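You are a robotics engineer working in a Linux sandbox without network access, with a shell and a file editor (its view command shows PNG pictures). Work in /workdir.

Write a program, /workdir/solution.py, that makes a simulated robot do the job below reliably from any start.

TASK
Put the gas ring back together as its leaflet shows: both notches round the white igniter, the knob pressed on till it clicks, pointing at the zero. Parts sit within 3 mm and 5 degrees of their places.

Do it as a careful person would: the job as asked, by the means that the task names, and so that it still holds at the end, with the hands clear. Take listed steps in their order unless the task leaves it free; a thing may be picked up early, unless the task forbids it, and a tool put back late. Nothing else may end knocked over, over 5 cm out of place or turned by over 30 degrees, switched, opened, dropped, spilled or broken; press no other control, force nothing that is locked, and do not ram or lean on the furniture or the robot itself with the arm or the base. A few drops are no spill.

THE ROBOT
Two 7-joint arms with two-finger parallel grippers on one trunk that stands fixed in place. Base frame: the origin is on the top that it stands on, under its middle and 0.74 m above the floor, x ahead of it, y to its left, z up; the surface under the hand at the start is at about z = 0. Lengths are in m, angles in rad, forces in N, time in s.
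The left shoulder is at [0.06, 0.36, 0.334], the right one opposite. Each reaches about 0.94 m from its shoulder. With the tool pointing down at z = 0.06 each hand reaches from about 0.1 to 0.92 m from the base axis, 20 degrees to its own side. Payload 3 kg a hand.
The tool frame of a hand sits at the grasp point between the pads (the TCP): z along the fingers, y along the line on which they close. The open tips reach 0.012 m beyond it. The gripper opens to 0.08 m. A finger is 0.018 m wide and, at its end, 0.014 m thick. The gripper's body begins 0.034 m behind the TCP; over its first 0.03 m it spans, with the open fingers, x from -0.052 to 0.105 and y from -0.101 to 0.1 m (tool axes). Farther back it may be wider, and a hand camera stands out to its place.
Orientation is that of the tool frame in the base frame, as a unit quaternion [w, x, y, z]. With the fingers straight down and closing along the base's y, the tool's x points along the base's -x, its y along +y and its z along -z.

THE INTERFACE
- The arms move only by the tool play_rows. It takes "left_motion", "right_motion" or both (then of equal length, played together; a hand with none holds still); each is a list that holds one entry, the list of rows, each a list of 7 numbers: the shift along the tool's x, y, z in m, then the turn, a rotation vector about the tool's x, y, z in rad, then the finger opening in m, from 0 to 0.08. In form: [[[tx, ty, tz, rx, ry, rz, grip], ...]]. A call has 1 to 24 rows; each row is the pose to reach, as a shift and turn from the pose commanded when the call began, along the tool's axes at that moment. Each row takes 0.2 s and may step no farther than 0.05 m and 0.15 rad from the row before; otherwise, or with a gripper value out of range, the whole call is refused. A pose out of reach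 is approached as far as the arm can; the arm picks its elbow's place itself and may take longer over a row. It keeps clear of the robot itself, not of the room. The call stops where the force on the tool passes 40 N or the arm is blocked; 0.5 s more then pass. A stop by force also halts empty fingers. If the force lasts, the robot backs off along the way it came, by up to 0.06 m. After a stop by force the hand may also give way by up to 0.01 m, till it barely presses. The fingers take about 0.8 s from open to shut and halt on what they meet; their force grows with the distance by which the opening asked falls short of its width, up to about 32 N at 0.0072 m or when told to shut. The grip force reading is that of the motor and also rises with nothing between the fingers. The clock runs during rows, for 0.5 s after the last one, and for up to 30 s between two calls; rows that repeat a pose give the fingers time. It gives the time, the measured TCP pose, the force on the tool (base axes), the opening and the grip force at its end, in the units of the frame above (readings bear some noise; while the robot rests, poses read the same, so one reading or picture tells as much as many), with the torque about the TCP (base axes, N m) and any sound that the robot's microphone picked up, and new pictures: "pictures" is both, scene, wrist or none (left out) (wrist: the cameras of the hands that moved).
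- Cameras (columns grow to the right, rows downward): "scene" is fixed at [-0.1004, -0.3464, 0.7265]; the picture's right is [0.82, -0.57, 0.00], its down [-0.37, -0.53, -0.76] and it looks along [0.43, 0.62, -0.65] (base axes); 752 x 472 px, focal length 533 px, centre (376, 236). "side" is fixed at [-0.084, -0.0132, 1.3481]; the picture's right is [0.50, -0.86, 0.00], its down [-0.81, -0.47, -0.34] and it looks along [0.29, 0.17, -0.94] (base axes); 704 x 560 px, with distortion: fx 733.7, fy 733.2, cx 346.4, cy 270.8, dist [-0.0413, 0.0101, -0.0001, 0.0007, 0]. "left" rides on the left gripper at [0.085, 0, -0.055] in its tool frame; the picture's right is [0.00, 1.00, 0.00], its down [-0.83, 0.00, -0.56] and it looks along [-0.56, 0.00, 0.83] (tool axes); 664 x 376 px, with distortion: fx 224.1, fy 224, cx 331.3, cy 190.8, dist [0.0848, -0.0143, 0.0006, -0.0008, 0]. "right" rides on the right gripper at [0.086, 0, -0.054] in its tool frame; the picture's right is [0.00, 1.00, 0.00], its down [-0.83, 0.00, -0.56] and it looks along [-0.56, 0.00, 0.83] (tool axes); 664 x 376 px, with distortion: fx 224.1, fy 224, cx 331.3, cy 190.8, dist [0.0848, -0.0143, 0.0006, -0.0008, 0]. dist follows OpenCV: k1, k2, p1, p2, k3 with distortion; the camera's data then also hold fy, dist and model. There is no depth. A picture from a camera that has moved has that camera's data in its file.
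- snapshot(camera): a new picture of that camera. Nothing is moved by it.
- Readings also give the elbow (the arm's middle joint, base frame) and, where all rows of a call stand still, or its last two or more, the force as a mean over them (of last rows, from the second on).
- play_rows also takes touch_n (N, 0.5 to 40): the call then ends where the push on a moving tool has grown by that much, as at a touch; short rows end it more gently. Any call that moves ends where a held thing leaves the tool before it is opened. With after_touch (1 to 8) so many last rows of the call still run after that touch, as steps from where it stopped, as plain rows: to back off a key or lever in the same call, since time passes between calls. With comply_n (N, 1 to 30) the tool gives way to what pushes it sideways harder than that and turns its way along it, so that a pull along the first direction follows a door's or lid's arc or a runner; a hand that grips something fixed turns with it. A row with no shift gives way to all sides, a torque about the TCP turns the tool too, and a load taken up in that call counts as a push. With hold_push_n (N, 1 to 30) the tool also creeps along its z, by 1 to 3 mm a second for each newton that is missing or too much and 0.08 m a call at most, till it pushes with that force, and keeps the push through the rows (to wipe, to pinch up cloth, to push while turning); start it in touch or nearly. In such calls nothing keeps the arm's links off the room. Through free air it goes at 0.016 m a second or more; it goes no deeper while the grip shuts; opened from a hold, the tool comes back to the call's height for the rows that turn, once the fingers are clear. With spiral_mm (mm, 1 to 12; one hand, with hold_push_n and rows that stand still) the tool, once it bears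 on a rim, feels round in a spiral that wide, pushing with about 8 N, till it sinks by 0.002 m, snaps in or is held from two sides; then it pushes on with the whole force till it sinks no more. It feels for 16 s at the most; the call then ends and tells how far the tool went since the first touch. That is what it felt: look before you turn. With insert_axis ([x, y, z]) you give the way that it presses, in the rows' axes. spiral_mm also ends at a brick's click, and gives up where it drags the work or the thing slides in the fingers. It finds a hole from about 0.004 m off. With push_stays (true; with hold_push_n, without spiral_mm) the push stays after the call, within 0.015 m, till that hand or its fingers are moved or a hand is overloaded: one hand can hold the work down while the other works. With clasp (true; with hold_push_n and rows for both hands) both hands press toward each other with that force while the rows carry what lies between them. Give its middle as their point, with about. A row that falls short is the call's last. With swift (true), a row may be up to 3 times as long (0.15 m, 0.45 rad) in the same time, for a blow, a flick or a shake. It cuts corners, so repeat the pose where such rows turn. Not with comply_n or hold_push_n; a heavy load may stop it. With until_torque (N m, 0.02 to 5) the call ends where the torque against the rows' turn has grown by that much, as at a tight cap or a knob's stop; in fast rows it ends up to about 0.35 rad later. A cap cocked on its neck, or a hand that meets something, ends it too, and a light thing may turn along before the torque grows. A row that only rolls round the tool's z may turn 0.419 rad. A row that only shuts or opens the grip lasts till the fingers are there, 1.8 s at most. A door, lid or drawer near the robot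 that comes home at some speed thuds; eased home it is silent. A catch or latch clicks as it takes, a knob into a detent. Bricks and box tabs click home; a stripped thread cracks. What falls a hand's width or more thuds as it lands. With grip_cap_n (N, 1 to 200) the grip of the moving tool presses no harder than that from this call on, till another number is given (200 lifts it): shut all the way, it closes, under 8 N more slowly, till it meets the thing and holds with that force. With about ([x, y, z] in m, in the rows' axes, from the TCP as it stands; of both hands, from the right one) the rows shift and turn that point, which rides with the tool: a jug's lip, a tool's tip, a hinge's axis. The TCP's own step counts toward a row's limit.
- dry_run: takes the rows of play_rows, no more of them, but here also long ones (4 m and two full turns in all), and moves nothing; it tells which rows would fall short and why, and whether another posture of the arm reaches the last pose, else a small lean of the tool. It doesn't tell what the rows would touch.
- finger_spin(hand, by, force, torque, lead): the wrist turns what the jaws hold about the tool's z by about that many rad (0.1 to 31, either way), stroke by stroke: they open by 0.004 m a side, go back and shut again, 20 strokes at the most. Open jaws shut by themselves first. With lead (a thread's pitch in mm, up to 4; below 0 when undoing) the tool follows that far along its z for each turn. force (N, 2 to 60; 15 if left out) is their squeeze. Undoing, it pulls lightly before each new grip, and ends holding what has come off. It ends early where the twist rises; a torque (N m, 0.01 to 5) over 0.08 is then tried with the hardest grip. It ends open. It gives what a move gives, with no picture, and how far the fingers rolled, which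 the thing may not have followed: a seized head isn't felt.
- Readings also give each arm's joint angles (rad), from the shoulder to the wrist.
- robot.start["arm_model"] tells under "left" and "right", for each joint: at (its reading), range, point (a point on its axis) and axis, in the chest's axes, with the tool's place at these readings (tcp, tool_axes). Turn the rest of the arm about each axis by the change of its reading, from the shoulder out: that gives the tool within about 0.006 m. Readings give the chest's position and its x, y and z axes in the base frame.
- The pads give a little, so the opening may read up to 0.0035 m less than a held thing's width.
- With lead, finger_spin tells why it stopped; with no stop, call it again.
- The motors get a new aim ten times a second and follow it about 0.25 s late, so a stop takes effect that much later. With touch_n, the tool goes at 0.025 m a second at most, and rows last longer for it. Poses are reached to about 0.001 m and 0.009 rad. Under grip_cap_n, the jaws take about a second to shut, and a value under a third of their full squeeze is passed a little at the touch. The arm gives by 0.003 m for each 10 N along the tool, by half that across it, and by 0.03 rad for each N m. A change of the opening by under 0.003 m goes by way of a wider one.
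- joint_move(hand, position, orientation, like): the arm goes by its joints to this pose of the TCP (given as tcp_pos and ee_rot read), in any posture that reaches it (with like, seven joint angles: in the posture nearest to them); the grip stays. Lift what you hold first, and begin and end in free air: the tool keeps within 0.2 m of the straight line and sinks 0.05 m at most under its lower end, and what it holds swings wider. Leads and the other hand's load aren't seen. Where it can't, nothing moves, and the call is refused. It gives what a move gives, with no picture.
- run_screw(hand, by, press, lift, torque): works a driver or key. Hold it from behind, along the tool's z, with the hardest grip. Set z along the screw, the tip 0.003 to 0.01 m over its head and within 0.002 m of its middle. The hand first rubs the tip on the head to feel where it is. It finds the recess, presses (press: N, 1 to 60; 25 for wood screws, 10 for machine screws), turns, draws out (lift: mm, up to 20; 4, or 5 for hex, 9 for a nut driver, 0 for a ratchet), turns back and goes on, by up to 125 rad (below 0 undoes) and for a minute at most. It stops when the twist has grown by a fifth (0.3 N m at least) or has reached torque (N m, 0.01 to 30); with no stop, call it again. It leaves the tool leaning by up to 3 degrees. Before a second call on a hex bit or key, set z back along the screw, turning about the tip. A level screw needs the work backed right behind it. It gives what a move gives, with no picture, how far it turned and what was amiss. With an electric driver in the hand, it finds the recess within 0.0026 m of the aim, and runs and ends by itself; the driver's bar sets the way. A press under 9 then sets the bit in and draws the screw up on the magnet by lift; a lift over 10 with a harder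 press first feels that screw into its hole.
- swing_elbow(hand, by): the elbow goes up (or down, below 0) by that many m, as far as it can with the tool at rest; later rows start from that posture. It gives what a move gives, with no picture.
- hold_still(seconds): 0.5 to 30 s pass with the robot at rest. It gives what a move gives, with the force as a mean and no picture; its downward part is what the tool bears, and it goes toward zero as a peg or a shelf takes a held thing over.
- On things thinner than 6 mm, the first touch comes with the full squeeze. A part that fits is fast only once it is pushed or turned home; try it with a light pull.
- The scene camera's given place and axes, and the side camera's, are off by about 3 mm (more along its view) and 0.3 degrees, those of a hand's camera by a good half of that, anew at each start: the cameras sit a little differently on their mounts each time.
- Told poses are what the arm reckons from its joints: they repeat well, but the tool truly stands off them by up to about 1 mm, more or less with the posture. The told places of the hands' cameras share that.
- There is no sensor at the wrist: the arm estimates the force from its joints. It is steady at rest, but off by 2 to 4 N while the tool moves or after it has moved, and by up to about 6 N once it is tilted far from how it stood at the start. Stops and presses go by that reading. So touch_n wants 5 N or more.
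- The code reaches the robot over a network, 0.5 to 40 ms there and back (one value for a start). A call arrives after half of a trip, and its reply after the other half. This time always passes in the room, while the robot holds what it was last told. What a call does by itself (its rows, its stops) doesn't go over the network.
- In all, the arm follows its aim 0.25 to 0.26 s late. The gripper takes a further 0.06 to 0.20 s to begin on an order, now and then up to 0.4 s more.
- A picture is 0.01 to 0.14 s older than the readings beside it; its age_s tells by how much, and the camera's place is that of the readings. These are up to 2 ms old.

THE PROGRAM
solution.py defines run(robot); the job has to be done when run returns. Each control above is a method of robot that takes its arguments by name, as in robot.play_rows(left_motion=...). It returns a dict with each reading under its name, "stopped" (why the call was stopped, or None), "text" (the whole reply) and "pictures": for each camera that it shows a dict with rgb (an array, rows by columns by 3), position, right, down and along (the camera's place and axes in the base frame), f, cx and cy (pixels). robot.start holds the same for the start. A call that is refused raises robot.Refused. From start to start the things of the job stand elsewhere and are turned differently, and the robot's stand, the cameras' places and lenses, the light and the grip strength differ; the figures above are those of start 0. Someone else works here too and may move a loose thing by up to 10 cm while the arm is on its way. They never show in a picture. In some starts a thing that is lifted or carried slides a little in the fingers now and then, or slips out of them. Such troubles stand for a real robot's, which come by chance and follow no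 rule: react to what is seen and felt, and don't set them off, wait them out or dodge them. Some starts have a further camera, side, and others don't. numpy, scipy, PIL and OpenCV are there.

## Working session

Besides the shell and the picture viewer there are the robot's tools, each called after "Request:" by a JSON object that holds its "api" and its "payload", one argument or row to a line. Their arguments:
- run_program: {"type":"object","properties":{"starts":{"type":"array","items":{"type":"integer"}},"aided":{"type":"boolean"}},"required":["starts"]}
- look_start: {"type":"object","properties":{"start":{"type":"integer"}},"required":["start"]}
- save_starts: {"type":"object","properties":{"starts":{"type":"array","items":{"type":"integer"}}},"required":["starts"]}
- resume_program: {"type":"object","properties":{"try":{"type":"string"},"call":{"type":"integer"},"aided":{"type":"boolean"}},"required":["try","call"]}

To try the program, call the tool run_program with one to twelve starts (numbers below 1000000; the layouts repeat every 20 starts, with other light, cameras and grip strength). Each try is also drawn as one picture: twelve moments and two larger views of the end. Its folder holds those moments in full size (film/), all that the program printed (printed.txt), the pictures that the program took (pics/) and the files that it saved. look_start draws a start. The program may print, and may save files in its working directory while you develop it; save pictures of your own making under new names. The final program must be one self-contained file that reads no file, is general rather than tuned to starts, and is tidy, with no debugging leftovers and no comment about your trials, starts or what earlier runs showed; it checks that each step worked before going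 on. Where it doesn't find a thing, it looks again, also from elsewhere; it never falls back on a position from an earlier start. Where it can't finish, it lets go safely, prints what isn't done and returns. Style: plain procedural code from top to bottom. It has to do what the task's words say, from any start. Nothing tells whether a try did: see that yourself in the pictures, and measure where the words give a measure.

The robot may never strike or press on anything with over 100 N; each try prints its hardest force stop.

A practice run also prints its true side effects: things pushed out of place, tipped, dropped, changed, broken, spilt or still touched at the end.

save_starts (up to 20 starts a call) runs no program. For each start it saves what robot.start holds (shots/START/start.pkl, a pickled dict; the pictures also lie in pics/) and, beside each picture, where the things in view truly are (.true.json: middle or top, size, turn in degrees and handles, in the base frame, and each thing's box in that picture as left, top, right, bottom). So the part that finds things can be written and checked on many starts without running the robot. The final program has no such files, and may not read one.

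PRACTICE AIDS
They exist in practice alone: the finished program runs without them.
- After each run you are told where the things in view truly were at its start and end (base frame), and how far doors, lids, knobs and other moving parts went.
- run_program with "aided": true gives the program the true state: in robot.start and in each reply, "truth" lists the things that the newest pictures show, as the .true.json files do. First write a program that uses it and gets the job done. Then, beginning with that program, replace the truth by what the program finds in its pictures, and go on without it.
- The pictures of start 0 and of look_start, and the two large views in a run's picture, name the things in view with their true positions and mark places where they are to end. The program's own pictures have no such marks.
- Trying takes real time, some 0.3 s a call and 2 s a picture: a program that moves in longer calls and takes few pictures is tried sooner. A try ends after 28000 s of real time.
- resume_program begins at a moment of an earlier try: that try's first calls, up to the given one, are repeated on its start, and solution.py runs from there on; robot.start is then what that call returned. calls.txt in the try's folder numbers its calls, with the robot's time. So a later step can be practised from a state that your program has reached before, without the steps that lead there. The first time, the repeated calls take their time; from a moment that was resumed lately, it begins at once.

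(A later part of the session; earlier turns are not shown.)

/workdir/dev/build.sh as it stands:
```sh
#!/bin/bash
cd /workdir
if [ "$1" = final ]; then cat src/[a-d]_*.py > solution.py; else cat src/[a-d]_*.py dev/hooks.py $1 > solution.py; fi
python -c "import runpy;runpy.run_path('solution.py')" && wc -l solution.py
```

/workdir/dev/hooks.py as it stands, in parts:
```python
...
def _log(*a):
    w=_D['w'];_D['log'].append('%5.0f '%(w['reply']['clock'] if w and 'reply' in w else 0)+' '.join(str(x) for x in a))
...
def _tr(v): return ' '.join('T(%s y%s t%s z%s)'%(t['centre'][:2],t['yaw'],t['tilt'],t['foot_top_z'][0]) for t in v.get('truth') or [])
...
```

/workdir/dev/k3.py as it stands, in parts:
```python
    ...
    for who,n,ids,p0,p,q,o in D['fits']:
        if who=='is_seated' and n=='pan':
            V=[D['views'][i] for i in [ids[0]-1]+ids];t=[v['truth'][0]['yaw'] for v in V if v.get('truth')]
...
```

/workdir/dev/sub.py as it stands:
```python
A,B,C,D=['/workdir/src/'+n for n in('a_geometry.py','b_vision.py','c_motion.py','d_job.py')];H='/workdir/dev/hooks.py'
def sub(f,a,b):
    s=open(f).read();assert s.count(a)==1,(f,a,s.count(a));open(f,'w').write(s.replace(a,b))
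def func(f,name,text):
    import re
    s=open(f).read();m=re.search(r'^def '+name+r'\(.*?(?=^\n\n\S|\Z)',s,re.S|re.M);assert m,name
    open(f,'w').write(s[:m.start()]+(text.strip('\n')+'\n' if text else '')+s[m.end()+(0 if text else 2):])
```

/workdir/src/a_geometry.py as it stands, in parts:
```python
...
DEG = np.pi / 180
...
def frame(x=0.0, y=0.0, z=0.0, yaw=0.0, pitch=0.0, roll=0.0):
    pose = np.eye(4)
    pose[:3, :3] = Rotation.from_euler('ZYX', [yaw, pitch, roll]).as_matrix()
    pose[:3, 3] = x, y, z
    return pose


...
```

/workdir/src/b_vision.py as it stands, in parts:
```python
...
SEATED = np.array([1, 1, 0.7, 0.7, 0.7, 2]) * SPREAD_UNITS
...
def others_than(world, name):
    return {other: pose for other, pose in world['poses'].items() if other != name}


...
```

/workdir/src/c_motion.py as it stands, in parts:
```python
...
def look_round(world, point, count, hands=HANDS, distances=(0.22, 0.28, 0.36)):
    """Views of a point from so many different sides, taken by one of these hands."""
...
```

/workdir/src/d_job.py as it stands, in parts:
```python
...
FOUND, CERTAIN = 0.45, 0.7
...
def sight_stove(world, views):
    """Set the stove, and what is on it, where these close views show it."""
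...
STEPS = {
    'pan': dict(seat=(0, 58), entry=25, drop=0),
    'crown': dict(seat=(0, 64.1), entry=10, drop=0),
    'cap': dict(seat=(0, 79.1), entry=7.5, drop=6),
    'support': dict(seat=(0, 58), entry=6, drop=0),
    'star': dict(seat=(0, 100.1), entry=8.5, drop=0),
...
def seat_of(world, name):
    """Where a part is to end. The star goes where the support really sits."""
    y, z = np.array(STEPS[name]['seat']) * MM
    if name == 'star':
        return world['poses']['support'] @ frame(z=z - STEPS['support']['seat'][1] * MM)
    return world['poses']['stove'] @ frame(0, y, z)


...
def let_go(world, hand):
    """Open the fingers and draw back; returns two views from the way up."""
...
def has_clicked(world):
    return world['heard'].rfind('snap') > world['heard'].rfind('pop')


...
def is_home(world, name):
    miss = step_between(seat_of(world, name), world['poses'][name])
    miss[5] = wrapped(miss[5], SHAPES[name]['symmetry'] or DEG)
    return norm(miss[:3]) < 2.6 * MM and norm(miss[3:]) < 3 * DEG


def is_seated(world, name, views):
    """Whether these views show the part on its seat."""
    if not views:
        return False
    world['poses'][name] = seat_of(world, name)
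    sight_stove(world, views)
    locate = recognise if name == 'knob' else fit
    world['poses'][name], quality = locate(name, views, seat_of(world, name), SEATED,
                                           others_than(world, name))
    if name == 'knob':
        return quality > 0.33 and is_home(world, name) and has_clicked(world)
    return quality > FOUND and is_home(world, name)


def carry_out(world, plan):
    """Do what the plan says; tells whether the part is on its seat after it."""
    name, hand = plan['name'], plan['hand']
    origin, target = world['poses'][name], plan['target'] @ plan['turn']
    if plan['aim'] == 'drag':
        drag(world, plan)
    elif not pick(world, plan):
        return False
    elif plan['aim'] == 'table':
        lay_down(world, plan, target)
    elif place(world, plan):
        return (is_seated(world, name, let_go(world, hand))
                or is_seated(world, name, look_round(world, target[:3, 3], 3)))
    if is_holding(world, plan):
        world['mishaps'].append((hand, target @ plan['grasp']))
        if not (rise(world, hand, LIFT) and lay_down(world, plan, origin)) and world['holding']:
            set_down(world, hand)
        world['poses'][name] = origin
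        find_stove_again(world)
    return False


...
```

```bash
cd /workdir && cat src/a_geometry.py
```

```text
"""Put a gas ring back together in the order that its leaflet shows.

The hand cameras survey the table and find every thing by fitting its shape to the edges in
their pictures. Each part is picked up, lined up by sight over its seat, lowered by touch and
looked at again once it is let go. Poses are 4 x 4 matrices in the base frame, in metres.
"""
import contextlib
import functools
import itertools

import cv2
import numpy as np
from numpy.linalg import inv, norm
from scipy.ndimage import maximum_filter1d
from scipy.signal import fftconvolve
from scipy.spatial.transform import Rotation

MM = 0.001
DEG = np.pi / 180


# ---------------------------------------------------------------- geometry

def frame(x=0.0, y=0.0, z=0.0, yaw=0.0, pitch=0.0, roll=0.0):
    pose = np.eye(4)
    pose[:3, :3] = Rotation.from_euler('ZYX', [yaw, pitch, roll]).as_matrix()
    pose[:3, 3] = x, y, z
    return pose


def pose_of_step(step):
    """The pose for a shift and a rotation vector, given as six numbers."""
    pose = frame(*step[:3])
    pose[:3, :3] = Rotation.from_rotvec(step[3:]).as_matrix()
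    return pose


def step_between(first, second):
    """The shift and rotation vector from one pose to another, in the axes of the first."""
    change = inv(first) @ second
    return np.r_[change[:3, 3], Rotation.from_matrix(change[:3, :3]).as_rotvec()]


def apply(pose, points):
    return points @ pose[:3, :3].T + pose[:3, 3]


def raised(pose, height):
    return frame(z=height) @ pose


def wrapped(angle, period=2 * np.pi):
    return (angle + period / 2) % period - period / 2


def unit(vectors):
    return vectors / (norm(vectors, axis=-1, keepdims=True) + 1e-12)


def block(x0, x1, y0, y1, z0, z1, turn=0):
    """A box in mm, turned about z by so many degrees: (kind, place, low, high)."""
    return 'block', frame(yaw=turn * DEG), np.array([x0, y0, z0]) * MM, np.array([x1, y1, z1]) * MM


def tube(inner, outer, z0, z1, x=0, y=0, notch=0):
    """An upright tube in mm, cut away for so many degrees to both sides of its x axis.

    Its bounds are those of the radius, of the angle from the x axis and of the height.
    """
    low = np.array([inner * MM if inner else -1, notch * DEG if notch else -1, z0 * MM])
    return 'tube', frame(x * MM, y * MM), low, np.array([outer * MM, 4, z1 * MM])


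def inside(solids, points):
    found = np.zeros(points.shape[:-1], bool)
    for kind, place, low, high in solids:
        local = apply(inv(place), points)
        if kind == 'tube':
            flat = local[..., 0] + 1j * local[..., 1]
            local = np.stack([abs(flat), abs(np.angle(flat)), local[..., 2]], -1)
        found |= ((local >= low) & (local <= high)).all(-1)
    return found


def blocked(solids, eye, rays, grow=0.0):
    """Which of the lines from eye to eye + ray meet a solid; notches count as filled."""
    found = np.zeros(len(rays), bool)
    for kind, place, low, high in solids:
        start = apply(inv(place), eye)
        way = rays @ place[:3, :3] + 1e-12
        one, other = (low - grow - start) / way, (high + grow - start) / way
        enter, leave = np.minimum(one, other).clip(0), np.maximum(one, other).clip(None, 1)
        if kind == 'block':
            found |= enter.max(1) < leave.min(1)
            continue
        speed = (way[:, :2] ** 2).sum(1)
        nearest = -way[:, :2] @ start[:2] / speed
        miss = start[:2] @ start[:2] - nearest ** 2 * speed
        outer, inner = (np.sqrt((max(radius, 0) ** 2 - miss).clip(0) / speed)
                        for radius in (high[0] + grow, low[0] - grow))
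        enter = np.maximum(enter[:, 2], nearest - outer)
        leave = np.minimum(leave[:, 2], nearest + outer)
        found |= (enter < leave) & ((enter < nearest - inner) | (leave > nearest + inner))
    return found


# ---------------------------------------------------------------- shapes

# An edge sample is a row of seven: its point, its direction and how it shows in a picture.
CREASE, OUTLINE, DARK_LINE, BRIGHT_LINE = range(4)
NO_SAMPLES = np.zeros((0, 7))
ON_EDGE = frame(-11 * MM, 0, 17.75 * MM, pitch=90 * DEG)


def line_samples(start, end, look, spacing=2.5 * MM):
    start, end = np.array(start), np.array(end)
    count = int(np.clip(norm(end - start) / spacing, 2, 48))
    return np.array([[*(start + (end - start) * (i + 0.5) / count), *unit(end - start), look]
                     for i in range(count)])


def arc_samples(radius, z, start, end, look):
    count = int(np.clip(abs(end - start) * radius / (2 * MM), 5, 100))
    angles = start + (end - start) * (np.arange(count) + 0.5) / count
    sense = np.sign(end - start)
    return np.array([[radius * c, radius * s, z, -s * sense, c * sense, 0, look]
                     for c, s in zip(np.cos(angles), np.sin(angles))])


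def moved_samples(pose, samples):
    return np.c_[apply(pose, samples[:, :3]), samples[:, 3:6] @ pose[:3, :3].T, samples[:, 6]]


def edges_of(solids, look):
    """Samples on the edges of the joined solids; level ones have the material on their left."""
    found = []
    for kind, place, (a0, b0, z0), (a1, b1, z1) in solids:
        pieces = []
        if kind == 'block':
            corners = [(a0, b0), (a1, b0), (a1, b1), (a0, b1)]
            sides = list(zip(corners, corners[1:] + corners[:1]))
            pieces += [line_samples([*c, z0], [*c, z1], look) for c in corners]
        else:
            cut = max(b0, 0)
            left, right = np.array([[np.cos(cut), np.sin(cut)], [np.cos(cut), -np.sin(cut)]])
            sides = [(a0 * left, a1 * left), (a1 * right, a0 * right)] if cut else []
            pieces += [arc_samples(a1, z, cut, 2 * np.pi - cut, look) for z in (z0, z1)]
            pieces += [arc_samples(a0, z, 2 * np.pi - cut, cut, look) for z in (z0, z1) if a0 > 0]
        pieces += [line_samples([*p, z], [*q, z], look) for p, q in sides for z in (z0, z1)]
        found.append(moved_samples(place, np.vstack(pieces)))
    samples = np.vstack(found)
    upright = abs(samples[:, 5:6]) > 0.5
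    u = np.where(upright, [1, 0, 0], [0, 0, 1])
    v = np.cross(samples[:, 3:6], u)
    filled = sum(inside(solids, samples[:, :3] + 0.2 * MM * (i * u + j * v)).astype(int)
                 for i in (-1, 1) for j in (-1, 1))
    return samples[filled % 2 == 1]


def make_shape(solids, edges, face, symmetry, tint=None, marks=NO_SAMPLES, mouth=NO_SAMPLES,
               plain=()):
    """face: height in mm of the edges to search for. symmetry: the turn in degrees that changes
    nothing, 0 for any. tint: mixes of colour channels, one of which is lower on the thing than
    round it. marks: the samples that tell how a round thing is turned. mouth: where its notch
    breaks an edge. plain: the radii in mm at which its top shows no edge.
    """
    outline = edges[abs(edges[:, 2] - face * MM) < 0.01 * MM]
    radius, top = norm(edges[:, :2], axis=1).max(), edges[:, 2].max()
    rings = [arc_samples(r * MM, top, 0, 2 * np.pi, CREASE) for r in plain]
    spots = np.mgrid[-radius:radius:1.5 * MM, -radius:radius:1.5 * MM, :1].reshape(3, -1).T
    layers = [spots + [0, 0, z - 0.01 * MM] for z in {solid[3][2] for solid in solids}]
    return {'solids': solids, 'edges': np.vstack([edges, marks]), 'outline': outline,
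            'marks': marks, 'mouth': mouth, 'plain': np.vstack([NO_SAMPLES] + rings),
            'cover': np.vstack([layer[inside(solids, layer)] for layer in layers]),
            'face': face * MM, 'symmetry': symmetry * DEG, 'tint': tint, 'radius': radius,
            'top': top}


def build_shapes():
    """Each part stands on z = 0 and is turned as it will be on the stove, whose origin is under
    the burner, with x toward the igniter and y away from the knob.
    """
    quarters = (0, 90, 180, 270)
    dark, blue, red = [[0.7, 0.3, 0], [0, 0.3, 0.7]], [[1, 0, -1]], [[-1, 1, 0]]

    body = [block(-99, 99, -147.1, 95.1, 10.3, 55.6), block(-97.9, 97.9, -145.9, 93.9, 55.6, 57)]
    fittings = [tube(15.2, 20.8, 58, 73.6), tube(0, 2, 58, 82.4, x=28),
                tube(0, 8.8, 58, 64, y=-119), tube(0, 2.8, 64, 79.3, y=-119)]
    fittings += [tube(0, 7.95, 58.5, 63.5, x, y) for x in (-78, 78) for y in (-78, 78)]
    stove_edges = np.vstack([edges_of(body, OUTLINE), edges_of(fittings, CREASE)])

    pan = [tube(22.3, 33.1, 0, 3, notch=11.3), tube(33.1, 60.1, 0, 3), tube(60.1, 62.4, 0, 13.1)]
    pan_edges = edges_of(pan, CREASE)
    pan_notch = abs(norm(pan_edges[:, :2], axis=1) - 29 * MM) < 6 * MM
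    pan_mouth = arc_samples(22.3 * MM, 3 * MM, -8 * DEG, 8 * DEG, CREASE)

    crown = [tube(11.4, 14.1, 0, 10.4), tube(11.4, 22.8, 10.4, 22),
             tube(22.8, 28.6, 10.4, 22, notch=11.2)]
    crown_edges = edges_of(crown, CREASE)
    crown_notch = abs(norm(crown_edges[:, :2], axis=1) - 25.2 * MM) < 3 * MM
    crown_mouth = arc_samples(28.5 * MM, 22 * MM, -8 * DEG, 8 * DEG, CREASE)
    slot = line_samples([26.2 * MM, 0, 22 * MM], [28.6 * MM, 0, 22 * MM], DARK_LINE)
    slots = np.vstack([moved_samples(frame(yaw=a * DEG), slot) for a in range(20, 345, 12)])

    cap = [tube(0, 9.1, 0, 7.8), tube(0, 28.85, 7.8, 12.2), tube(0, 19, 12.2, 13.9)]

    support = [tube(0, 3, 0, 8.7, x, y) for x in (-78, 78) for y in (-78, 78)]
    star = [tube(18.4, 24.5, 8, 11.8)]
    for turn in quarters:
        support += [block(74.55, 81.4, -81.4, 81.4, 8.7, 16.5, turn),
                    block(75, 81.1, -3, 3, 16.5, 41.5, turn),
                    block(34, 81.1, -3, 3, 41.5, 50.1, turn)]
        star += [block(20, 52, -6.8, 6.8, 8, 11.8, turn), block(40.3, 52, 4.3, 6.8, 0, 8, turn),
                 block(40.3, 52, -6.8, -4.3, 0, 8, turn)]

    collar = [tube(10.3, 20.4, 0, 8.2)]

    knob = [tube(0, 17.75, 0.4, 20.7), tube(0, 16.6, 20.7, 22)]
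    pointer = line_samples(*np.array([[-4, 0, 22.35], [-16, 0, 22.35]]) * MM, BRIGHT_LINE, 0.5 * MM)

    upturned_crown = [tube(11.4, 28.6, 0, 11.6), tube(11.4, 14.1, 11.6, 22)]
    upturned_cap = [tube(0, 19, 0, 1.7), tube(0, 28.85, 1.7, 6.1), tube(0, 9.1, 6.1, 13.9)]
    upturned_knob = [tube(0, 16.6, 0.3, 1.6), tube(0, 17.75, 1.6, 22)]
    stem = arc_samples(9.1 * MM, 13.9 * MM, 0, 2 * np.pi, CREASE)
    bore = arc_samples(4 * MM, 22 * MM, 0, 2 * np.pi, CREASE).repeat(2, 0)
    cap_underside = np.vstack([edges_of(upturned_cap, OUTLINE), stem])
    knob_underside = np.vstack([edges_of(upturned_knob, OUTLINE), bore])
    wheel = [(kind, ON_EDGE, low, high) for kind, _, low, high in knob]
    waist = edges_of([block(-10.6, 11, -17.75, 17.75, 0, 17.75)], OUTLINE)
    wheel_edges = np.vstack([moved_samples(ON_EDGE, edges_of(knob, OUTLINE)),
                             waist[waist[:, 2] > 17.7 * MM]])

    return {
        'stove': make_shape(body + fittings, stove_edges, 55.6, 360, blue),
        'pan': make_shape(pan, pan_edges[~pan_notch], 13.1, 360,
                          marks=pan_edges[pan_notch], mouth=pan_mouth),
        'crown': make_shape(crown, crown_edges[~crown_notch], 22, 360,
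                            marks=np.vstack([crown_edges[crown_notch], slots]), mouth=crown_mouth,
                            plain=(15, 17, 19)),
        'cap': make_shape(cap, edges_of(cap, OUTLINE), 12.2, 0, dark, plain=(10, 12, 14, 16)),
        'support': make_shape(support, edges_of(support, OUTLINE), 16.5, 90, dark),
        'star': make_shape(star, edges_of(star, CREASE), 11.8, 90),
        'collar': make_shape(collar, edges_of(collar, CREASE), 8.2, 0, red),
        'knob': make_shape(knob, edges_of(knob, OUTLINE), 20.7, 360, dark, pointer),
        'upturned crown': make_shape(upturned_crown, edges_of(upturned_crown, CREASE), 11.6, 0),
        'upturned cap': make_shape(upturned_cap, cap_underside, 6.1, 0, dark),
        'upturned knob': make_shape(upturned_knob, knob_underside, 22, 0, dark),
        'knob on edge': make_shape(wheel, wheel_edges, 17.75, 360, dark),
    }


SHAPES = build_shapes()


def shift_between(name, first, second):
    """How far the points of a thing move between two poses."""
    points = SHAPES[name]['edges'][:, :3]
    return apply(second, points) - apply(first, points)


def finger_solids(width):
    """The fingers at this opening and the underside of the gripper's body, in the tool frame."""
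    half = width / 2 / MM
    solids = [block(-19, 19, -104, 104, -70, -35)]
    for turn in (0, 180):
        solids += [block(-9, 9, half, half + 14, -7, 12, turn),
                   block(-10, 10, half + 5, half + 20, -15, -6, turn),
                   block(-10, 10, half + 9, half + 25, -23, -14, turn),
                   block(-11, 11, half + 7, half + 27, -40, -22, turn)]
    return solids


@functools.lru_cache
def hand_points(*widths):
    """Points all over the hand and wrist in the tool frame, with the fingers at these openings."""
    solids = [block(-22, 22, -103, 103, -70, -33), block(-32, 32, -105, 105, -120, -70),
              block(-56, -26, -20, 20, -86, -45), block(73, 115, -22, 22, -88, -49),
              block(30, 80, -22, 22, -100, -70), block(-48, 48, -97, 97, -160, -112),
              block(-58, 58, -58, 58, -270, -160)]
    solids += [solid for width in widths for solid in finger_solids(width)[1:]]
    found = []
    for _, place, low, high in solids:
        spacing = 7 * MM if high[2] > -0.1 else 20 * MM
        steps = [np.linspace(a, b, int((b - a) / spacing) + 2) for a, b in zip(low, high)]
        points = np.array(list(itertools.product(*steps)))
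        found.append(apply(place, points[((points == low) | (points == high)).any(1)]))
    return np.vstack(found)
```

```bash
cd /workdir && cp -r src src_bak26 && python - <<'E'
exec(open('dev/sub.py').read())
func(D,'is_seated','''
def is_seated(world, name, views):
    """Whether these views show the part on its seat."""
    if not views:
        return False
    world['poses'][name] = seat_of(world, name)
    sight_stove(world, views)
    others = others_than(world, name)
    locate = recognise if name == 'knob' else fit
    pose, quality = locate(name, views, seat_of(world, name), SEATED, others)
    if name == 'pan':
        turned, lead = turn_to_marks(name, views, pose, others)
        pose = turned if lead > 1 else pose
    world['poses'][name] = pose
    if name == 'knob':
        return quality > 0.33 and is_home(world, name) and has_clicked(world)
    return quality > FOUND and is_home(world, name)
''')
sub(D,'''        return (is_seated(world, name, let_go(world, hand))
                or is_seated''','''        views = let_go(world, hand)
        if name == 'pan':
            # From where the hand is, the burner may hide the notch.
            views += look_round(world, target[:3, 3], 3, distances=(0.18, 0.22, 0.28))
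        return (is_seated(world, name, views)
                or is_seated''')
E
cat > dev/p_pan.py <<'E'

# ---- probe: pan only, skewed on the first go
for _n in list(STEPS)[1:]: del STEPS[_n]
_carry=carry;_dropped=set()
def carry(world,plan,pose):
    if plan['name'] not in _dropped and plan['aim']=='seat':
        _dropped.add(plan['name'])
        rng=np.random.default_rng(int(abs(world['robot'].start['pictures']['left']['f'])*1000))
        a=rng.choice([-5,0,0,5]);_log('SKEW',a)
        plan['turn']=plan['turn']@frame(yaw=a*DEG)
    return _carry(world,plan,pose)
_ttm=turn_to_marks
def turn_to_marks(name,views,pose,others):
    r=_ttm(name,views,pose,others)
    if _sys._getframe(1).f_code.co_name=='is_seated':
        y=lambda p:np.arctan2(p[1,0],p[0,0])/DEG+90
        _log('MARKS %.1f/%.1f'%(y(r[0]),r[1]),' '.join('%.0f/%.1f'%(y(p),l) for p,l in [_ttm(name,[v],pose,others) for v in views]),_tr(views[-1]))
    return r
E
dev/build.sh dev/p_pan.py
```

```text
1853 solution.py
```

Request:
{"api": "run_program", "payload": {
  "starts": [1,5,7,10,12,13,15,16],
  "aided": true
}}

```text
start 1: the program ran to its end; ended at 188 s after 100 calls; force stops 0; side effects: none; picture: runs/026_start1/film.png
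truly, at the start (base frame, m): drip pan middle [0.272, -0.242, 0.007], turned 162.0 degrees; burner crown middle [0.365, 0.112, 0.011], turned -5.0 degrees; burner cap middle [0.585, 0.252, 0.007], turned 110.0 degrees; pan support middle [0.215, 0.161, 0.025], turned 92.0 degrees; coffee pot star middle [0.436, -0.215, 0.006], turned 130.0 degrees; knob collar middle [0.199, -0.365, 0.004], turned -8.0 degrees; gas knob middle [0.405, -0.341, 0.011], turned -109.0 degrees; gas ring leaflet middle [0.622, -0.036, 0.133], turned -90.0 degrees; tall peg middle [0.414, -0.487, 0.062], turned 90.0 degrees; short peg middle [0.414, -0.443, 0.041], turned 90.0 degrees; tall peg middle [0.37, -0.443, 0.062], turned 90.0 degrees; short peg middle [0.37, -0.487, 0.041], turned 90.0 degrees; short peg middle [0.326, -0.443, 0.041], turned 90.0 degrees; short peg middle [0.326, -0.487, 0.041], turned 90.0 degrees; tall peg middle [0.282, -0.443, 0.062], turned 90.0 degrees; tall peg middle [0.282, -0.487, 0.062], turned 90.0 degrees
truly, at the end (base frame, m): drip pan middle [0.362, -0.04, 0.065], turned -91.0 degrees; burner crown middle [0.365, 0.112, 0.011], turned -5.0 degrees; burner cap middle [0.585, 0.252, 0.007], turned 110.0 degrees; pan support middle [0.215, 0.161, 0.025], turned 92.0 degrees; coffee pot star middle [0.436, -0.215, 0.006], turned 130.0 degrees; knob collar middle [0.199, -0.365, 0.004], turned -8.0 degrees; gas knob middle [0.405, -0.341, 0.011], turned -109.0 degrees; tall peg middle [0.414, -0.487, 0.062], turned 90.0 degrees; tall peg middle [0.37, -0.443, 0.062], turned 90.0 degrees; short peg middle [0.414, -0.443, 0.041], turned 90.0 degrees; short peg middle [0.37, -0.487, 0.041], turned 90.0 degrees; short peg middle [0.326, -0.443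, 0.041], turned 90.0 degrees; tall peg middle [0.282, -0.443, 0.062], turned 90.0 degrees; short peg middle [0.326, -0.487, 0.041], turned 90.0 degrees; tall peg middle [0.282, -0.487, 0.062], turned 90.0 degrees; roof knob middle [0.426, 0.41, 0.009], turned 90.0 degrees
The gas ring is back together.

start 5: the program ran to its end; ended at 189 s after 103 calls; force stops 0; side effects: none; picture: runs/026_start5/film.png
truly, at the start (base frame, m): drip pan middle [0.241, 0.08, 0.007], turned -118.0 degrees; burner crown middle [0.43, 0.507, 0.011], turned -5.0 degrees; burner cap middle [0.358, 0.591, 0.007], turned -161.0 degrees; pan support middle [0.198, 0.597, 0.025], turned -177.0 degrees; coffee pot star middle [0.422, 0.154, 0.006], turned 126.0 degrees; knob collar middle [0.56, 0.049, 0.004], turned 10.0 degrees; gas knob middle [0.396, 0.037, 0.011], turned -115.0 degrees; tall peg middle [0.414, -0.087, 0.062], turned 90.0 degrees; tall peg middle [0.37, -0.043, 0.062], turned 90.0 degrees; short peg middle [0.414, -0.043, 0.041], turned 90.0 degrees; short peg middle [0.37, -0.087, 0.041], turned 90.0 degrees; short peg middle [0.326, -0.043, 0.041], turned 90.0 degrees; gas ring middle [0.346, 0.36, 0.042], turned -90.0 degrees; tall peg middle [0.282, -0.043, 0.062], turned 90.0 degrees; short peg middle [0.326, -0.087, 0.041], turned 90.0 degrees; tall peg middle [0.282, -0.087, 0.062], turned 90.0 degrees
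truly, at the end (base frame, m): drip pan middle [0.362, 0.361, 0.065], turned -89.0 degrees; burner crown middle [0.43, 0.507, 0.011], turned -5.0 degrees; burner cap middle [0.358, 0.591, 0.007], turned -161.0 degrees; pan support middle [0.198, 0.597, 0.025], turned -177.0 degrees; coffee pot star middle [0.422, 0.154, 0.006], turned 126.0 degrees; knob collar middle [0.56, 0.049, 0.004], turned 10.0 degrees; gas knob middle [0.396, 0.037, 0.011], turned -115.0 degrees; gas ring leaflet middle [0.633, 0.375, 0.133], turned -92.0 degrees; gas ring middle [0.346, 0.36, 0.042], turned -90.0 degrees; saucer rack leaflet middle [0.63, -0.3, 0.133], turned -90.0 degrees; peg rail middle [0.463, -0.3, 0.009], turned 90.0 degrees; peg rail middle [0.401, -0.3, 0.009], turned 90.0 degrees; drip slab middle [0.281, -0.3, 0.013], turned -90.0 degrees; tall peg middle [0.414, -0.087, 0.062], turned 90.0 degrees
The gas ring is back together.

start 7: the program ran to its end; ended at 210 s after 103 calls; force stops 0; side effects: none; picture: runs/026_start7/film.png
truly, at the start (base frame, m): drip pan middle [0.251, -0.18, 0.007], turned -6.0 degrees; burner crown middle [0.364, 0.241, 0.011], turned -32.0 degrees; burner cap middle [0.48, 0.307, 0.007], turned 91.0 degrees; pan support middle [0.217, 0.266, 0.025], turned -98.0 degrees; coffee pot star middle [0.413, -0.178, 0.006], turned 123.0 degrees; knob collar middle [0.383, -0.3, 0.004], turned -58.0 degrees; gas knob middle [0.482, -0.406, 0.011], turned 166.0 degrees; gas ring leaflet middle [0.63, -0.03, 0.133], turned -89.0 degrees; tall peg middle [0.414, -0.437, 0.062], turned 90.0 degrees; short peg middle [0.414, -0.393, 0.041], turned 90.0 degrees; tall peg middle [0.37, -0.393, 0.062], turned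 90.0 degrees; gas ring middle [0.346, 0.01, 0.042], turned -90.0 degrees; short peg middle [0.37, -0.437, 0.041], turned 90.0 degrees; short peg middle [0.326, -0.393, 0.041], turned 90.0 degrees; short peg middle [0.326, -0.437, 0.041], turned 90.0 degrees; tall peg middle [0.282, -0.393, 0.062], turned 90.0 degrees
truly, at the end (base frame, m): drip pan middle [0.362, 0.01, 0.065], turned -89.0 degrees; burner crown middle [0.364, 0.241, 0.011], turned -32.0 degrees; burner cap middle [0.48, 0.307, 0.007], turned 91.0 degrees; pan support middle [0.217, 0.266, 0.025], turned -98.0 degrees; coffee pot star middle [0.413, -0.178, 0.006], turned 123.0 degrees; knob collar middle [0.383, -0.3, 0.004], turned -58.0 degrees; gas knob middle [0.482, -0.406, 0.011], turned 166.0 degrees; tall peg middle [0.414, -0.437, 0.062], turned 90.0 degrees; tall peg middle [0.37, -0.393, 0.062], turned 90.0 degrees; short peg middle [0.414, -0.393, 0.041], turned 90.0 degrees; short peg middle [0.37, -0.437, 0.041], turned 90.0 degrees; short peg middle [0.326, -0.437, 0.041], turned 90.0 degrees; tall peg middle [0.282, -0.437, 0.062], turned 90.0 degrees; short peg middle [0.326, -0.393, 0.041], turned 90.0 degrees; tall peg middle [0.282, -0.393, 0.062], turned 90.0 degrees; toy pail middle [0.436, 0.4, 0.017], turned 120.0 degrees
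The gas ring is back together.

start 10: the program ran to its end; ended at 182 s after 98 calls; force stops 0; side effects: none; picture: runs/026_start10/film.png
truly, at the start (base frame, m): drip pan middle [0.206, -0.257, 0.007], turned -104.0 degrees; burner crown middle [0.459, 0.11, 0.011], turned -98.0 degrees; burner cap middle [0.483, 0.28, 0.007], turned 85.0 degrees; pan support middle [0.292, 0.163, 0.025], turned -91.0 degrees; coffee pot star middle [0.415, -0.244, 0.006], turned -149.0 degrees; knob collar middle [0.59, -0.378, 0.004], turned 37.0 degrees; gas knob middle [0.246, -0.373, 0.011], turned 10.0 degrees; tall peg middle [0.414, -0.487, 0.062], turned 90.0 degrees; tall peg middle [0.37, -0.443, 0.062], turned 90.0 degrees; short peg middle [0.414, -0.443, 0.041], turned 90.0 degrees; short peg middle [0.37, -0.487, 0.041], turned 90.0 degrees; short peg middle [0.326, -0.487, 0.041], turned 90.0 degrees; gas ring leaflet middle [0.623, -0.002, 0.133], turned -92.0 degrees; short peg middle [0.326, -0.443, 0.041], turned 90.0 degrees; tall peg middle [0.282, -0.487, 0.062], turned 90.0 degrees; tall peg middle [0.282, -0.443, 0.062], turned 90.0 degrees
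truly, at the end (base frame, m): drip pan middle [0.362, -0.039, 0.065], turned -90.0 degrees; burner crown middle [0.459, 0.11, 0.011], turned -98.0 degrees; burner cap middle [0.483, 0.28, 0.007], turned 85.0 degrees; pan support middle [0.292, 0.163, 0.025], turned -91.0 degrees; coffee pot star middle [0.415, -0.244, 0.006], turned -149.0 degrees; knob collar middle [0.59, -0.378, 0.004], turned 37.0 degrees; gas knob middle [0.246, -0.373, 0.011], turned 10.0 degrees; tall peg middle [0.414, -0.487, 0.062], turned 90.0 degrees; tall peg middle [0.37, -0.443, 0.062], turned 90.0 degrees; short peg middle [0.414, -0.443, 0.041], turned 90.0 degrees; short peg middle [0.37, -0.487, 0.041], turned 90.0 degrees; short peg middle [0.326, -0.443, 0.041], turned 90.0 degrees; tall peg middle [0.282, -0.443, 0.062], turned 90.0 degrees; short peg middle [0.326, -0.487, 0.041], turned 90.0 degrees; tall peg middle [0.282, -0.487, 0.062], turned 90.0 degrees; roof knob middle [0.426, 0.41, 0.009], turned 90.0 degrees
The gas ring is back together.

start 12: the program ran to its end; ended at 188 s after 100 calls; force stops 0; side effects: none; picture: runs/026_start12/film.png
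truly, at the start (base frame, m): drip pan middle [0.291, -0.227, 0.007], turned 173.0 degrees; burner crown middle [0.461, 0.268, 0.011], turned 13.0 degrees; burner cap middle [0.45, 0.147, 0.007], turned -135.0 degrees; pan support middle [0.223, 0.196, 0.025], turned 180.0 degrees; coffee pot star middle [0.445, -0.222, 0.006], turned 129.0 degrees; knob collar middle [0.628, -0.344, 0.004], turned 133.0 degrees; gas knob middle [0.474, -0.375, 0.011], turned 15.0 degrees; gas ring leaflet middle [0.635, -0.084, 0.133], turned -89.0 degrees; gas ring middle [0.346, -0.04, 0.042], turned -90.0 degrees; tall peg middle [0.414, -0.487, 0.062], turned 90.0 degrees; tall peg middle [0.37, -0.443, 0.062], turned 90.0 degrees; short peg middle [0.414, -0.443, 0.041], turned 90.0 degrees; short peg middle [0.37, -0.487, 0.041], turned 90.0 degrees; short peg middle [0.326, -0.443, 0.041], turned 90.0 degrees; tall peg middle [0.282, -0.443, 0.062], turned 90.0 degrees; short peg middle [0.326, -0.487, 0.041], turned 90.0 degrees
truly, at the end (base frame, m): drip pan middle [0.361, -0.04, 0.065], turned -90.0 degrees; burner crown middle [0.461, 0.268, 0.011], turned 13.0 degrees; burner cap middle [0.45, 0.147, 0.007], turned -135.0 degrees; pan support middle [0.223, 0.196, 0.025], turned 180.0 degrees; coffee pot star middle [0.445, -0.222, 0.006], turned 129.0 degrees; knob collar middle [0.628, -0.344, 0.004], turned 133.0 degrees; gas knob middle [0.474, -0.375, 0.011], turned 15.0 degrees; tall peg middle [0.414, -0.487, 0.062], turned 90.0 degrees; tall peg middle [0.37, -0.443, 0.062], turned 90.0 degrees; short peg middle [0.414, -0.443, 0.041], turned 90.0 degrees; short peg middle [0.37, -0.487, 0.041], turned 90.0 degrees; short peg middle [0.326, -0.443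, 0.041], turned 90.0 degrees; tall peg middle [0.282, -0.443, 0.062], turned 90.0 degrees; short peg middle [0.326, -0.487, 0.041], turned 90.0 degrees; roof knob middle [0.426, 0.41, 0.009], turned 90.0 degrees; roof knob middle [0.426, 0.465, 0.009], turned 90.0 degrees
The gas ring is back together.

start 13: the program ran to its end; ended at 169 s after 95 calls; force stops 0; side effects: none; picture: runs/026_start13/film.png
truly, at the start (base frame, m): drip pan middle [0.064, -0.149, 0.007], turned -59.0 degrees; burner crown middle [0.388, 0.223, 0.011], turned -5.0 degrees; burner cap middle [0.404, 0.31, 0.007], turned -80.0 degrees; pan support middle [0.23, 0.26, 0.025], turned -8.0 degrees; coffee pot star middle [0.262, -0.213, 0.006], turned -94.0 degrees; knob collar middle [0.334, -0.319, 0.004], turned -159.0 degrees; gas knob middle [0.399, -0.256, 0.011], turned 114.0 degrees; gas ring leaflet middle [0.561, -0.045, 0.133], turned -87.0 degrees; short peg middle [0.364, -0.393, 0.041], turned 90.0 degrees; tall peg middle [0.32, -0.393, 0.062], turned 90.0 degrees; tall peg middle [0.364, -0.437, 0.062], turned 90.0 degrees; short peg middle [0.32, -0.437, 0.041], turned 90.0 degrees; short peg middle [0.276, -0.393, 0.041], turned 90.0 degrees; tall peg middle [0.232, -0.393, 0.062], turned 90.0 degrees; short peg middle [0.276, -0.437, 0.041], turned 90.0 degrees; tall peg middle [0.232, -0.437, 0.062], turned 90.0 degrees
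truly, at the end (base frame, m): drip pan middle [0.312, 0.01, 0.065], turned -90.0 degrees; burner crown middle [0.388, 0.223, 0.011], turned -5.0 degrees; burner cap middle [0.404, 0.31, 0.007], turned -80.0 degrees; pan support middle [0.23, 0.26, 0.025], turned -8.0 degrees; coffee pot star middle [0.262, -0.213, 0.006], turned -94.0 degrees; knob collar middle [0.334, -0.319, 0.004], turned -159.0 degrees; gas knob middle [0.399, -0.256, 0.011], turned 114.0 degrees; tall peg middle [0.364, -0.437, 0.062], turned 90.0 degrees; tall peg middle [0.32, -0.393, 0.062], turned 90.0 degrees; short peg middle [0.364, -0.393, 0.041], turned 90.0 degrees; short peg middle [0.32, -0.437, 0.041], turned 90.0 degrees; toy pail middle [0.386, 0.4, 0.017], turned 120.0 degrees; roof knob middle [0.376, 0.46, 0.009], turned 90.0 degrees; short peg middle [0.276, -0.437, 0.041], turned 90.0 degrees; short peg middle [0.276, -0.393, 0.041], turned 90.0 degrees; roof knob middle [0.376, 0.515, 0.009], turned 90.0 degrees
The gas ring is back together.

start 15: the program ran to its end; ended at 180 s after 99 calls; force stops 0; side effects: none; picture: runs/026_start15/film.png
truly, at the start (base frame, m): drip pan middle [0.297, -0.311, 0.007], turned -77.0 degrees; burner crown middle [0.414, 0.084, 0.011], turned -7.0 degrees; burner cap middle [0.472, 0.181, 0.007], turned 117.0 degrees; pan support middle [0.264, 0.12, 0.025], turned 83.0 degrees; coffee pot star middle [0.453, -0.266, 0.006], turned 6.0 degrees; knob collar middle [0.445, -0.417, 0.004], turned 86.0 degrees; gas knob middle [0.544, -0.408, 0.011], turned 178.0 degrees; gas ring leaflet middle [0.624, -0.116, 0.133], turned -90.0 degrees; tall peg middle [0.37, -0.493, 0.062], turned 90.0 degrees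; tall peg middle [0.414, -0.537, 0.062], turned 90.0 degrees; short peg middle [0.414, -0.493, 0.041], turned 90.0 degrees; tall peg middle [0.282, -0.493, 0.062], turned 90.0 degrees; short peg middle [0.326, -0.493, 0.041], turned 90.0 degrees; short peg middle [0.37, -0.537, 0.041], turned 90.0 degrees; tall peg middle [0.282, -0.537, 0.062], turned 90.0 degrees; short peg middle [0.326, -0.537, 0.041], turned 90.0 degrees
truly, at the end (base frame, m): drip pan middle [0.362, -0.09, 0.065], turned -89.0 degrees; burner crown middle [0.414, 0.084, 0.011], turned -7.0 degrees; burner cap middle [0.472, 0.181, 0.007], turned 117.0 degrees; pan support middle [0.264, 0.12, 0.025], turned 83.0 degrees; coffee pot star middle [0.453, -0.266, 0.006], turned 6.0 degrees; knob collar middle [0.445, -0.417, 0.004], turned 86.0 degrees; gas knob middle [0.544, -0.408, 0.011], turned 178.0 degrees; tall peg middle [0.37, -0.493, 0.062], turned 90.0 degrees; tall peg middle [0.414, -0.537, 0.062], turned 90.0 degrees; short peg middle [0.414, -0.493, 0.041], turned 90.0 degrees; short peg middle [0.37, -0.537, 0.041], turned 90.0 degrees; short peg middle [0.326, -0.493, 0.041], turned 90.0 degrees; tall peg middle [0.282, -0.493, 0.062], turned 90.0 degrees; roof knob middle [0.426, 0.415, 0.009], turned 90.0 degrees; short peg middle [0.326, -0.537, 0.041], turned 90.0 degrees; tall peg middle [0.282, -0.537, 0.062], turned 90.0 degrees
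The gas ring is back together.

start 16: the program ran to its end; ended at 168 s after 95 calls; force stops 0; side effects: none; picture: runs/026_start16/film.png
truly, at the start (base frame, m): drip pan middle [0.132, -0.116, 0.007], turned -2.0 degrees; burner crown middle [0.404, 0.25, 0.011], turned 69.0 degrees; burner cap middle [0.525, 0.322, 0.007], turned 84.0 degrees; pan support middle [0.242, 0.269, 0.025], turned 173.0 degrees; coffee pot star middle [0.429, -0.129, 0.006], turned 123.0 degrees; knob collar middle [0.286, -0.167, 0.004], turned 162.0 degrees; gas knob middle [0.532, -0.281, 0.011], turned -62.0 degrees; gas ring leaflet middle [0.633, -0.004, 0.133], turned -89.0 degrees; short peg middle [0.414, -0.343, 0.041], turned 90.0 degrees; tall peg middle [0.414, -0.387, 0.062], turned 90.0 degrees; tall peg middle [0.37, -0.343, 0.062], turned 90.0 degrees; short peg middle [0.37, -0.387, 0.041], turned 90.0 degrees; short peg middle [0.326, -0.343, 0.041], turned 90.0 degrees; tall peg middle [0.282, -0.343, 0.062], turned 90.0 degrees; short peg middle [0.326, -0.387, 0.041], turned 90.0 degrees; gas ring middle [0.346, 0.06, 0.042], turned -90.0 degrees
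truly, at the end (base frame, m): drip pan middle [0.362, 0.06, 0.065], turned -90.0 degrees; burner crown middle [0.404, 0.25, 0.011], turned 69.0 degrees; burner cap middle [0.525, 0.322, 0.007], turned 84.0 degrees; pan support middle [0.242, 0.269, 0.025], turned 173.0 degrees; coffee pot star middle [0.429, -0.129, 0.006], turned 123.0 degrees; knob collar middle [0.286, -0.167, 0.004], turned 162.0 degrees; gas knob middle [0.532, -0.281, 0.011], turned -62.0 degrees; tall peg middle [0.414, -0.387, 0.062], turned 90.0 degrees; tall peg middle [0.37, -0.343, 0.062], turned 90.0 degrees; short peg middle [0.37, -0.387, 0.041], turned 90.0 degrees; short peg middle [0.414, -0.343, 0.041], turned 90.0 degrees; short peg middle [0.326, -0.387, 0.041], turned 90.0 degrees; tall peg middle [0.282, -0.387, 0.062], turned 90.0 degrees; toy pail middle [0.436, 0.45, 0.017], turned 120.0 degrees; short peg middle [0.326, -0.343, 0.041], turned 90.0 degrees; tall peg middle [0.282, -0.343, 0.062], turned 90.0 degrees
The gas ring is back together.
```

```bash
cd /workdir && for d in runs/026_start*; do echo == $d; grep -E "SKEW|MARKS|LETGO|SEARCH|LOWER" $d/log.txt | cut -c1-200; done
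```

```text
== runs/026_start1
  119 SKEW 0
  139 LOWER pan True T([0.362, -0.04] y-91.0 t0 z0.058)
  178 MARKS -2.0/3.9 107/1.0 -0/1.5 -2/4.8 -0/5.5 -2/3.4 T([0.362, -0.04] y-91.0 t0 z0.058)
  178 LETGO pan True (-0.2 -0.1 -0.6|-2.0 -0.2 0.0)
== runs/026_start10
  119 SKEW 0
  136 LOWER pan True T([0.361, -0.039] y-90.0 t0 z0.058)
  172 MARKS -1.2/2.9 70/0.3 73/0.1 -1/4.9 -0/5.8 -2/3.0 T([0.362, -0.039] y-90.0 t0 z0.058)
  172 LETGO pan True (-0.5 -0.2 -0.7|-1.1 -0.1 -0.3)
== runs/026_start12
  120 SKEW 0
  139 LOWER pan True T([0.361, -0.04] y-90.0 t0 z0.058)
  178 MARKS -0.3/4.1 -32/0.4 1/0.9 -0/6.1 -0/6.5 1/3.7 T([0.361, -0.04] y-90.0 t0 z0.058)
  178 LETGO pan True (0.1 -0.7 -0.5|-0.3 -0.3 -0.2)
== runs/026_start13
  119 SKEW 0
  137 LOWER pan True T([0.312, 0.01] y-90.0 t0 z0.058)
  154 MARKS 0.8/3.8 -0/2.9 -0/2.9 -1/1.0 2/2.5 1/5.0 T([0.312, 0.01] y-90.0 t0 z0.058)
  154 LETGO pan True (0.0 0.3 -0.5|0.7 -0.3 -0.2)
== runs/026_start15
  117 SKEW 0
  133 LOWER pan True T([0.362, -0.09] y-89.0 t0 z0.058)
  171 MARKS 1.4/5.5 0/1.0 -1/2.2 1/5.4 1/7.2 0/2.3 T([0.362, -0.09] y-89.0 t0 z0.058)
  171 LETGO pan True (0.3 -0.2 -0.6|1.4 -0.5 -0.1)
== runs/026_start16
  106 SKEW 0
  125 LOWER pan True T([0.362, 0.06] y-90.0 t0 z0.058)
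  158 MARKS -0.3/4.6 -0/5.6 -0/5.1 -0/1.2 -0/3.0 1/3.7 T([0.362, 0.06] y-90.0 t0 z0.058)
  158 LETGO pan True (-0.1 -0.0 -0.4|-0.3 -0.2 -0.3)
== runs/026_start5
  130 SKEW 0
  149 LOWER pan True T([0.362, 0.361] y-89.0 t0 z0.058)
  182 MARKS -1.1/2.1 -83/0.7 6/0.7 2/2.3 -2/5.3 3/3.8 T([0.362, 0.361] y-89.0 t0 z0.058)
  182 LETGO pan True (-0.9 0.3 -0.7|-1.0 -0.4 -0.5)
== runs/026_start7
  118 SKEW 0
  136 LOWER pan True T([0.361, 0.009] y-89.0 t0 z0.058)
  195 MARKS 1.3/4.0 0/3.2 -1/3.3 -1/1.2 2/2.8 1/4.6 T([0.362, 0.01] y-89.0 t0 z0.058)
  195 LETGO pan True (-0.1 -0.1 -0.5|1.3 -0.3 -0.3)
```

```bash
cd /workdir && sed -i "s/a=rng.choice(\[-5,0,0,5\])/a=5 if world['first poses']['pan'][0,0]>0 else -5/" dev/p_pan.py && dev/build.sh dev/p_pan.py; (time python dev/s1.py 25 20 knob 0 165 166 167) 2>&1 | tail -30; cat dev/s1.py
```

```text
1853 solution.py
== 25 20 knob [165, 166, 167] [0.5, 0.557, 0.018] y -135.0 t 90 5.5s
  0.40 upturned knob [ 0.4 -0.9 -7. ] tilt 0 yaw -0
  0.36 knob on edge [-0.2  0.5 -0.3] tilt 0 yaw -45
  0.00 knob [ 2.7 -0.1 -7. ] tilt 0 yaw 8

real	0m6.104s
user	0m10.573s
sys	0m0.172s
# s1.py run start name views... : sightings offline
import sys,time;args=sys.argv[1:]
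exec(open('/workdir/dev/show.py').read().split("if __name__")[0])
def sight(run,s,name,ids,reach=0.28,n=5):
    D=loadrun(run,s);V=[D['views'][i] for i in ids]
    others=[f[6] for f in D['fits'] if f[1].endswith(name) and f[0]!='detect' and max(f[2])<=max(ids)+6][-1]
    w={'poses':{k:p for k,p in others.items() if not k.endswith(name)},'room':D['room'],'first views':[D['views'][i] for i in [f for f in D['fits'] if f[0]=='survey'][-1][2]],'first poses':{f[1]:f[4] for f in D['fits'][::-1] if f[0]=='detect'}}
    t=[v['truth'][0] for v in V if v.get('truth')][0]
    t0=time.time();r=sightings(w,name,V,np.array(t['centre'][:2])+0.01,reach or SHAPES[name]['radius']+.05)
    print('==',run,s,name,ids,t['centre'],'y',t['yaw'],'t',t['tilt'],'%.1fs'%(time.time()-t0))
    seen=set()
    for q,sh,p in r:
        k=(sh,norm(p[:2,3]-t['centre'][:2])<.02,p[2,3]==0)
        if k in seen or len(seen)>=n: continue
        seen.add(k);c=apply(p,np.array([0,0,SHAPES[sh]['top']/2]))
        print('  %.2f'%q,sh,np.round((c-t['centre'])/MM,1),'tilt %.0f yaw %.0f'%(np.arccos(p[2,2].clip(-1,1))/DEG,np.arctan2(p[1,0],p[0,0])/DEG))
    return D,V,w,r
if args: sight(args[0],args[1],args[2],[int(a) for a in args[4:]],float(args[3]))
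else:
    for a in [(16,9,'cap',[72,73,74]),(16,9,'cap',[90,91,92]),(16,9,'cap',[136,137,138],0),(16,15,'knob',[108,109,110]),(16,15,'knob',[117,118,119],0)]: sight(*a)
```

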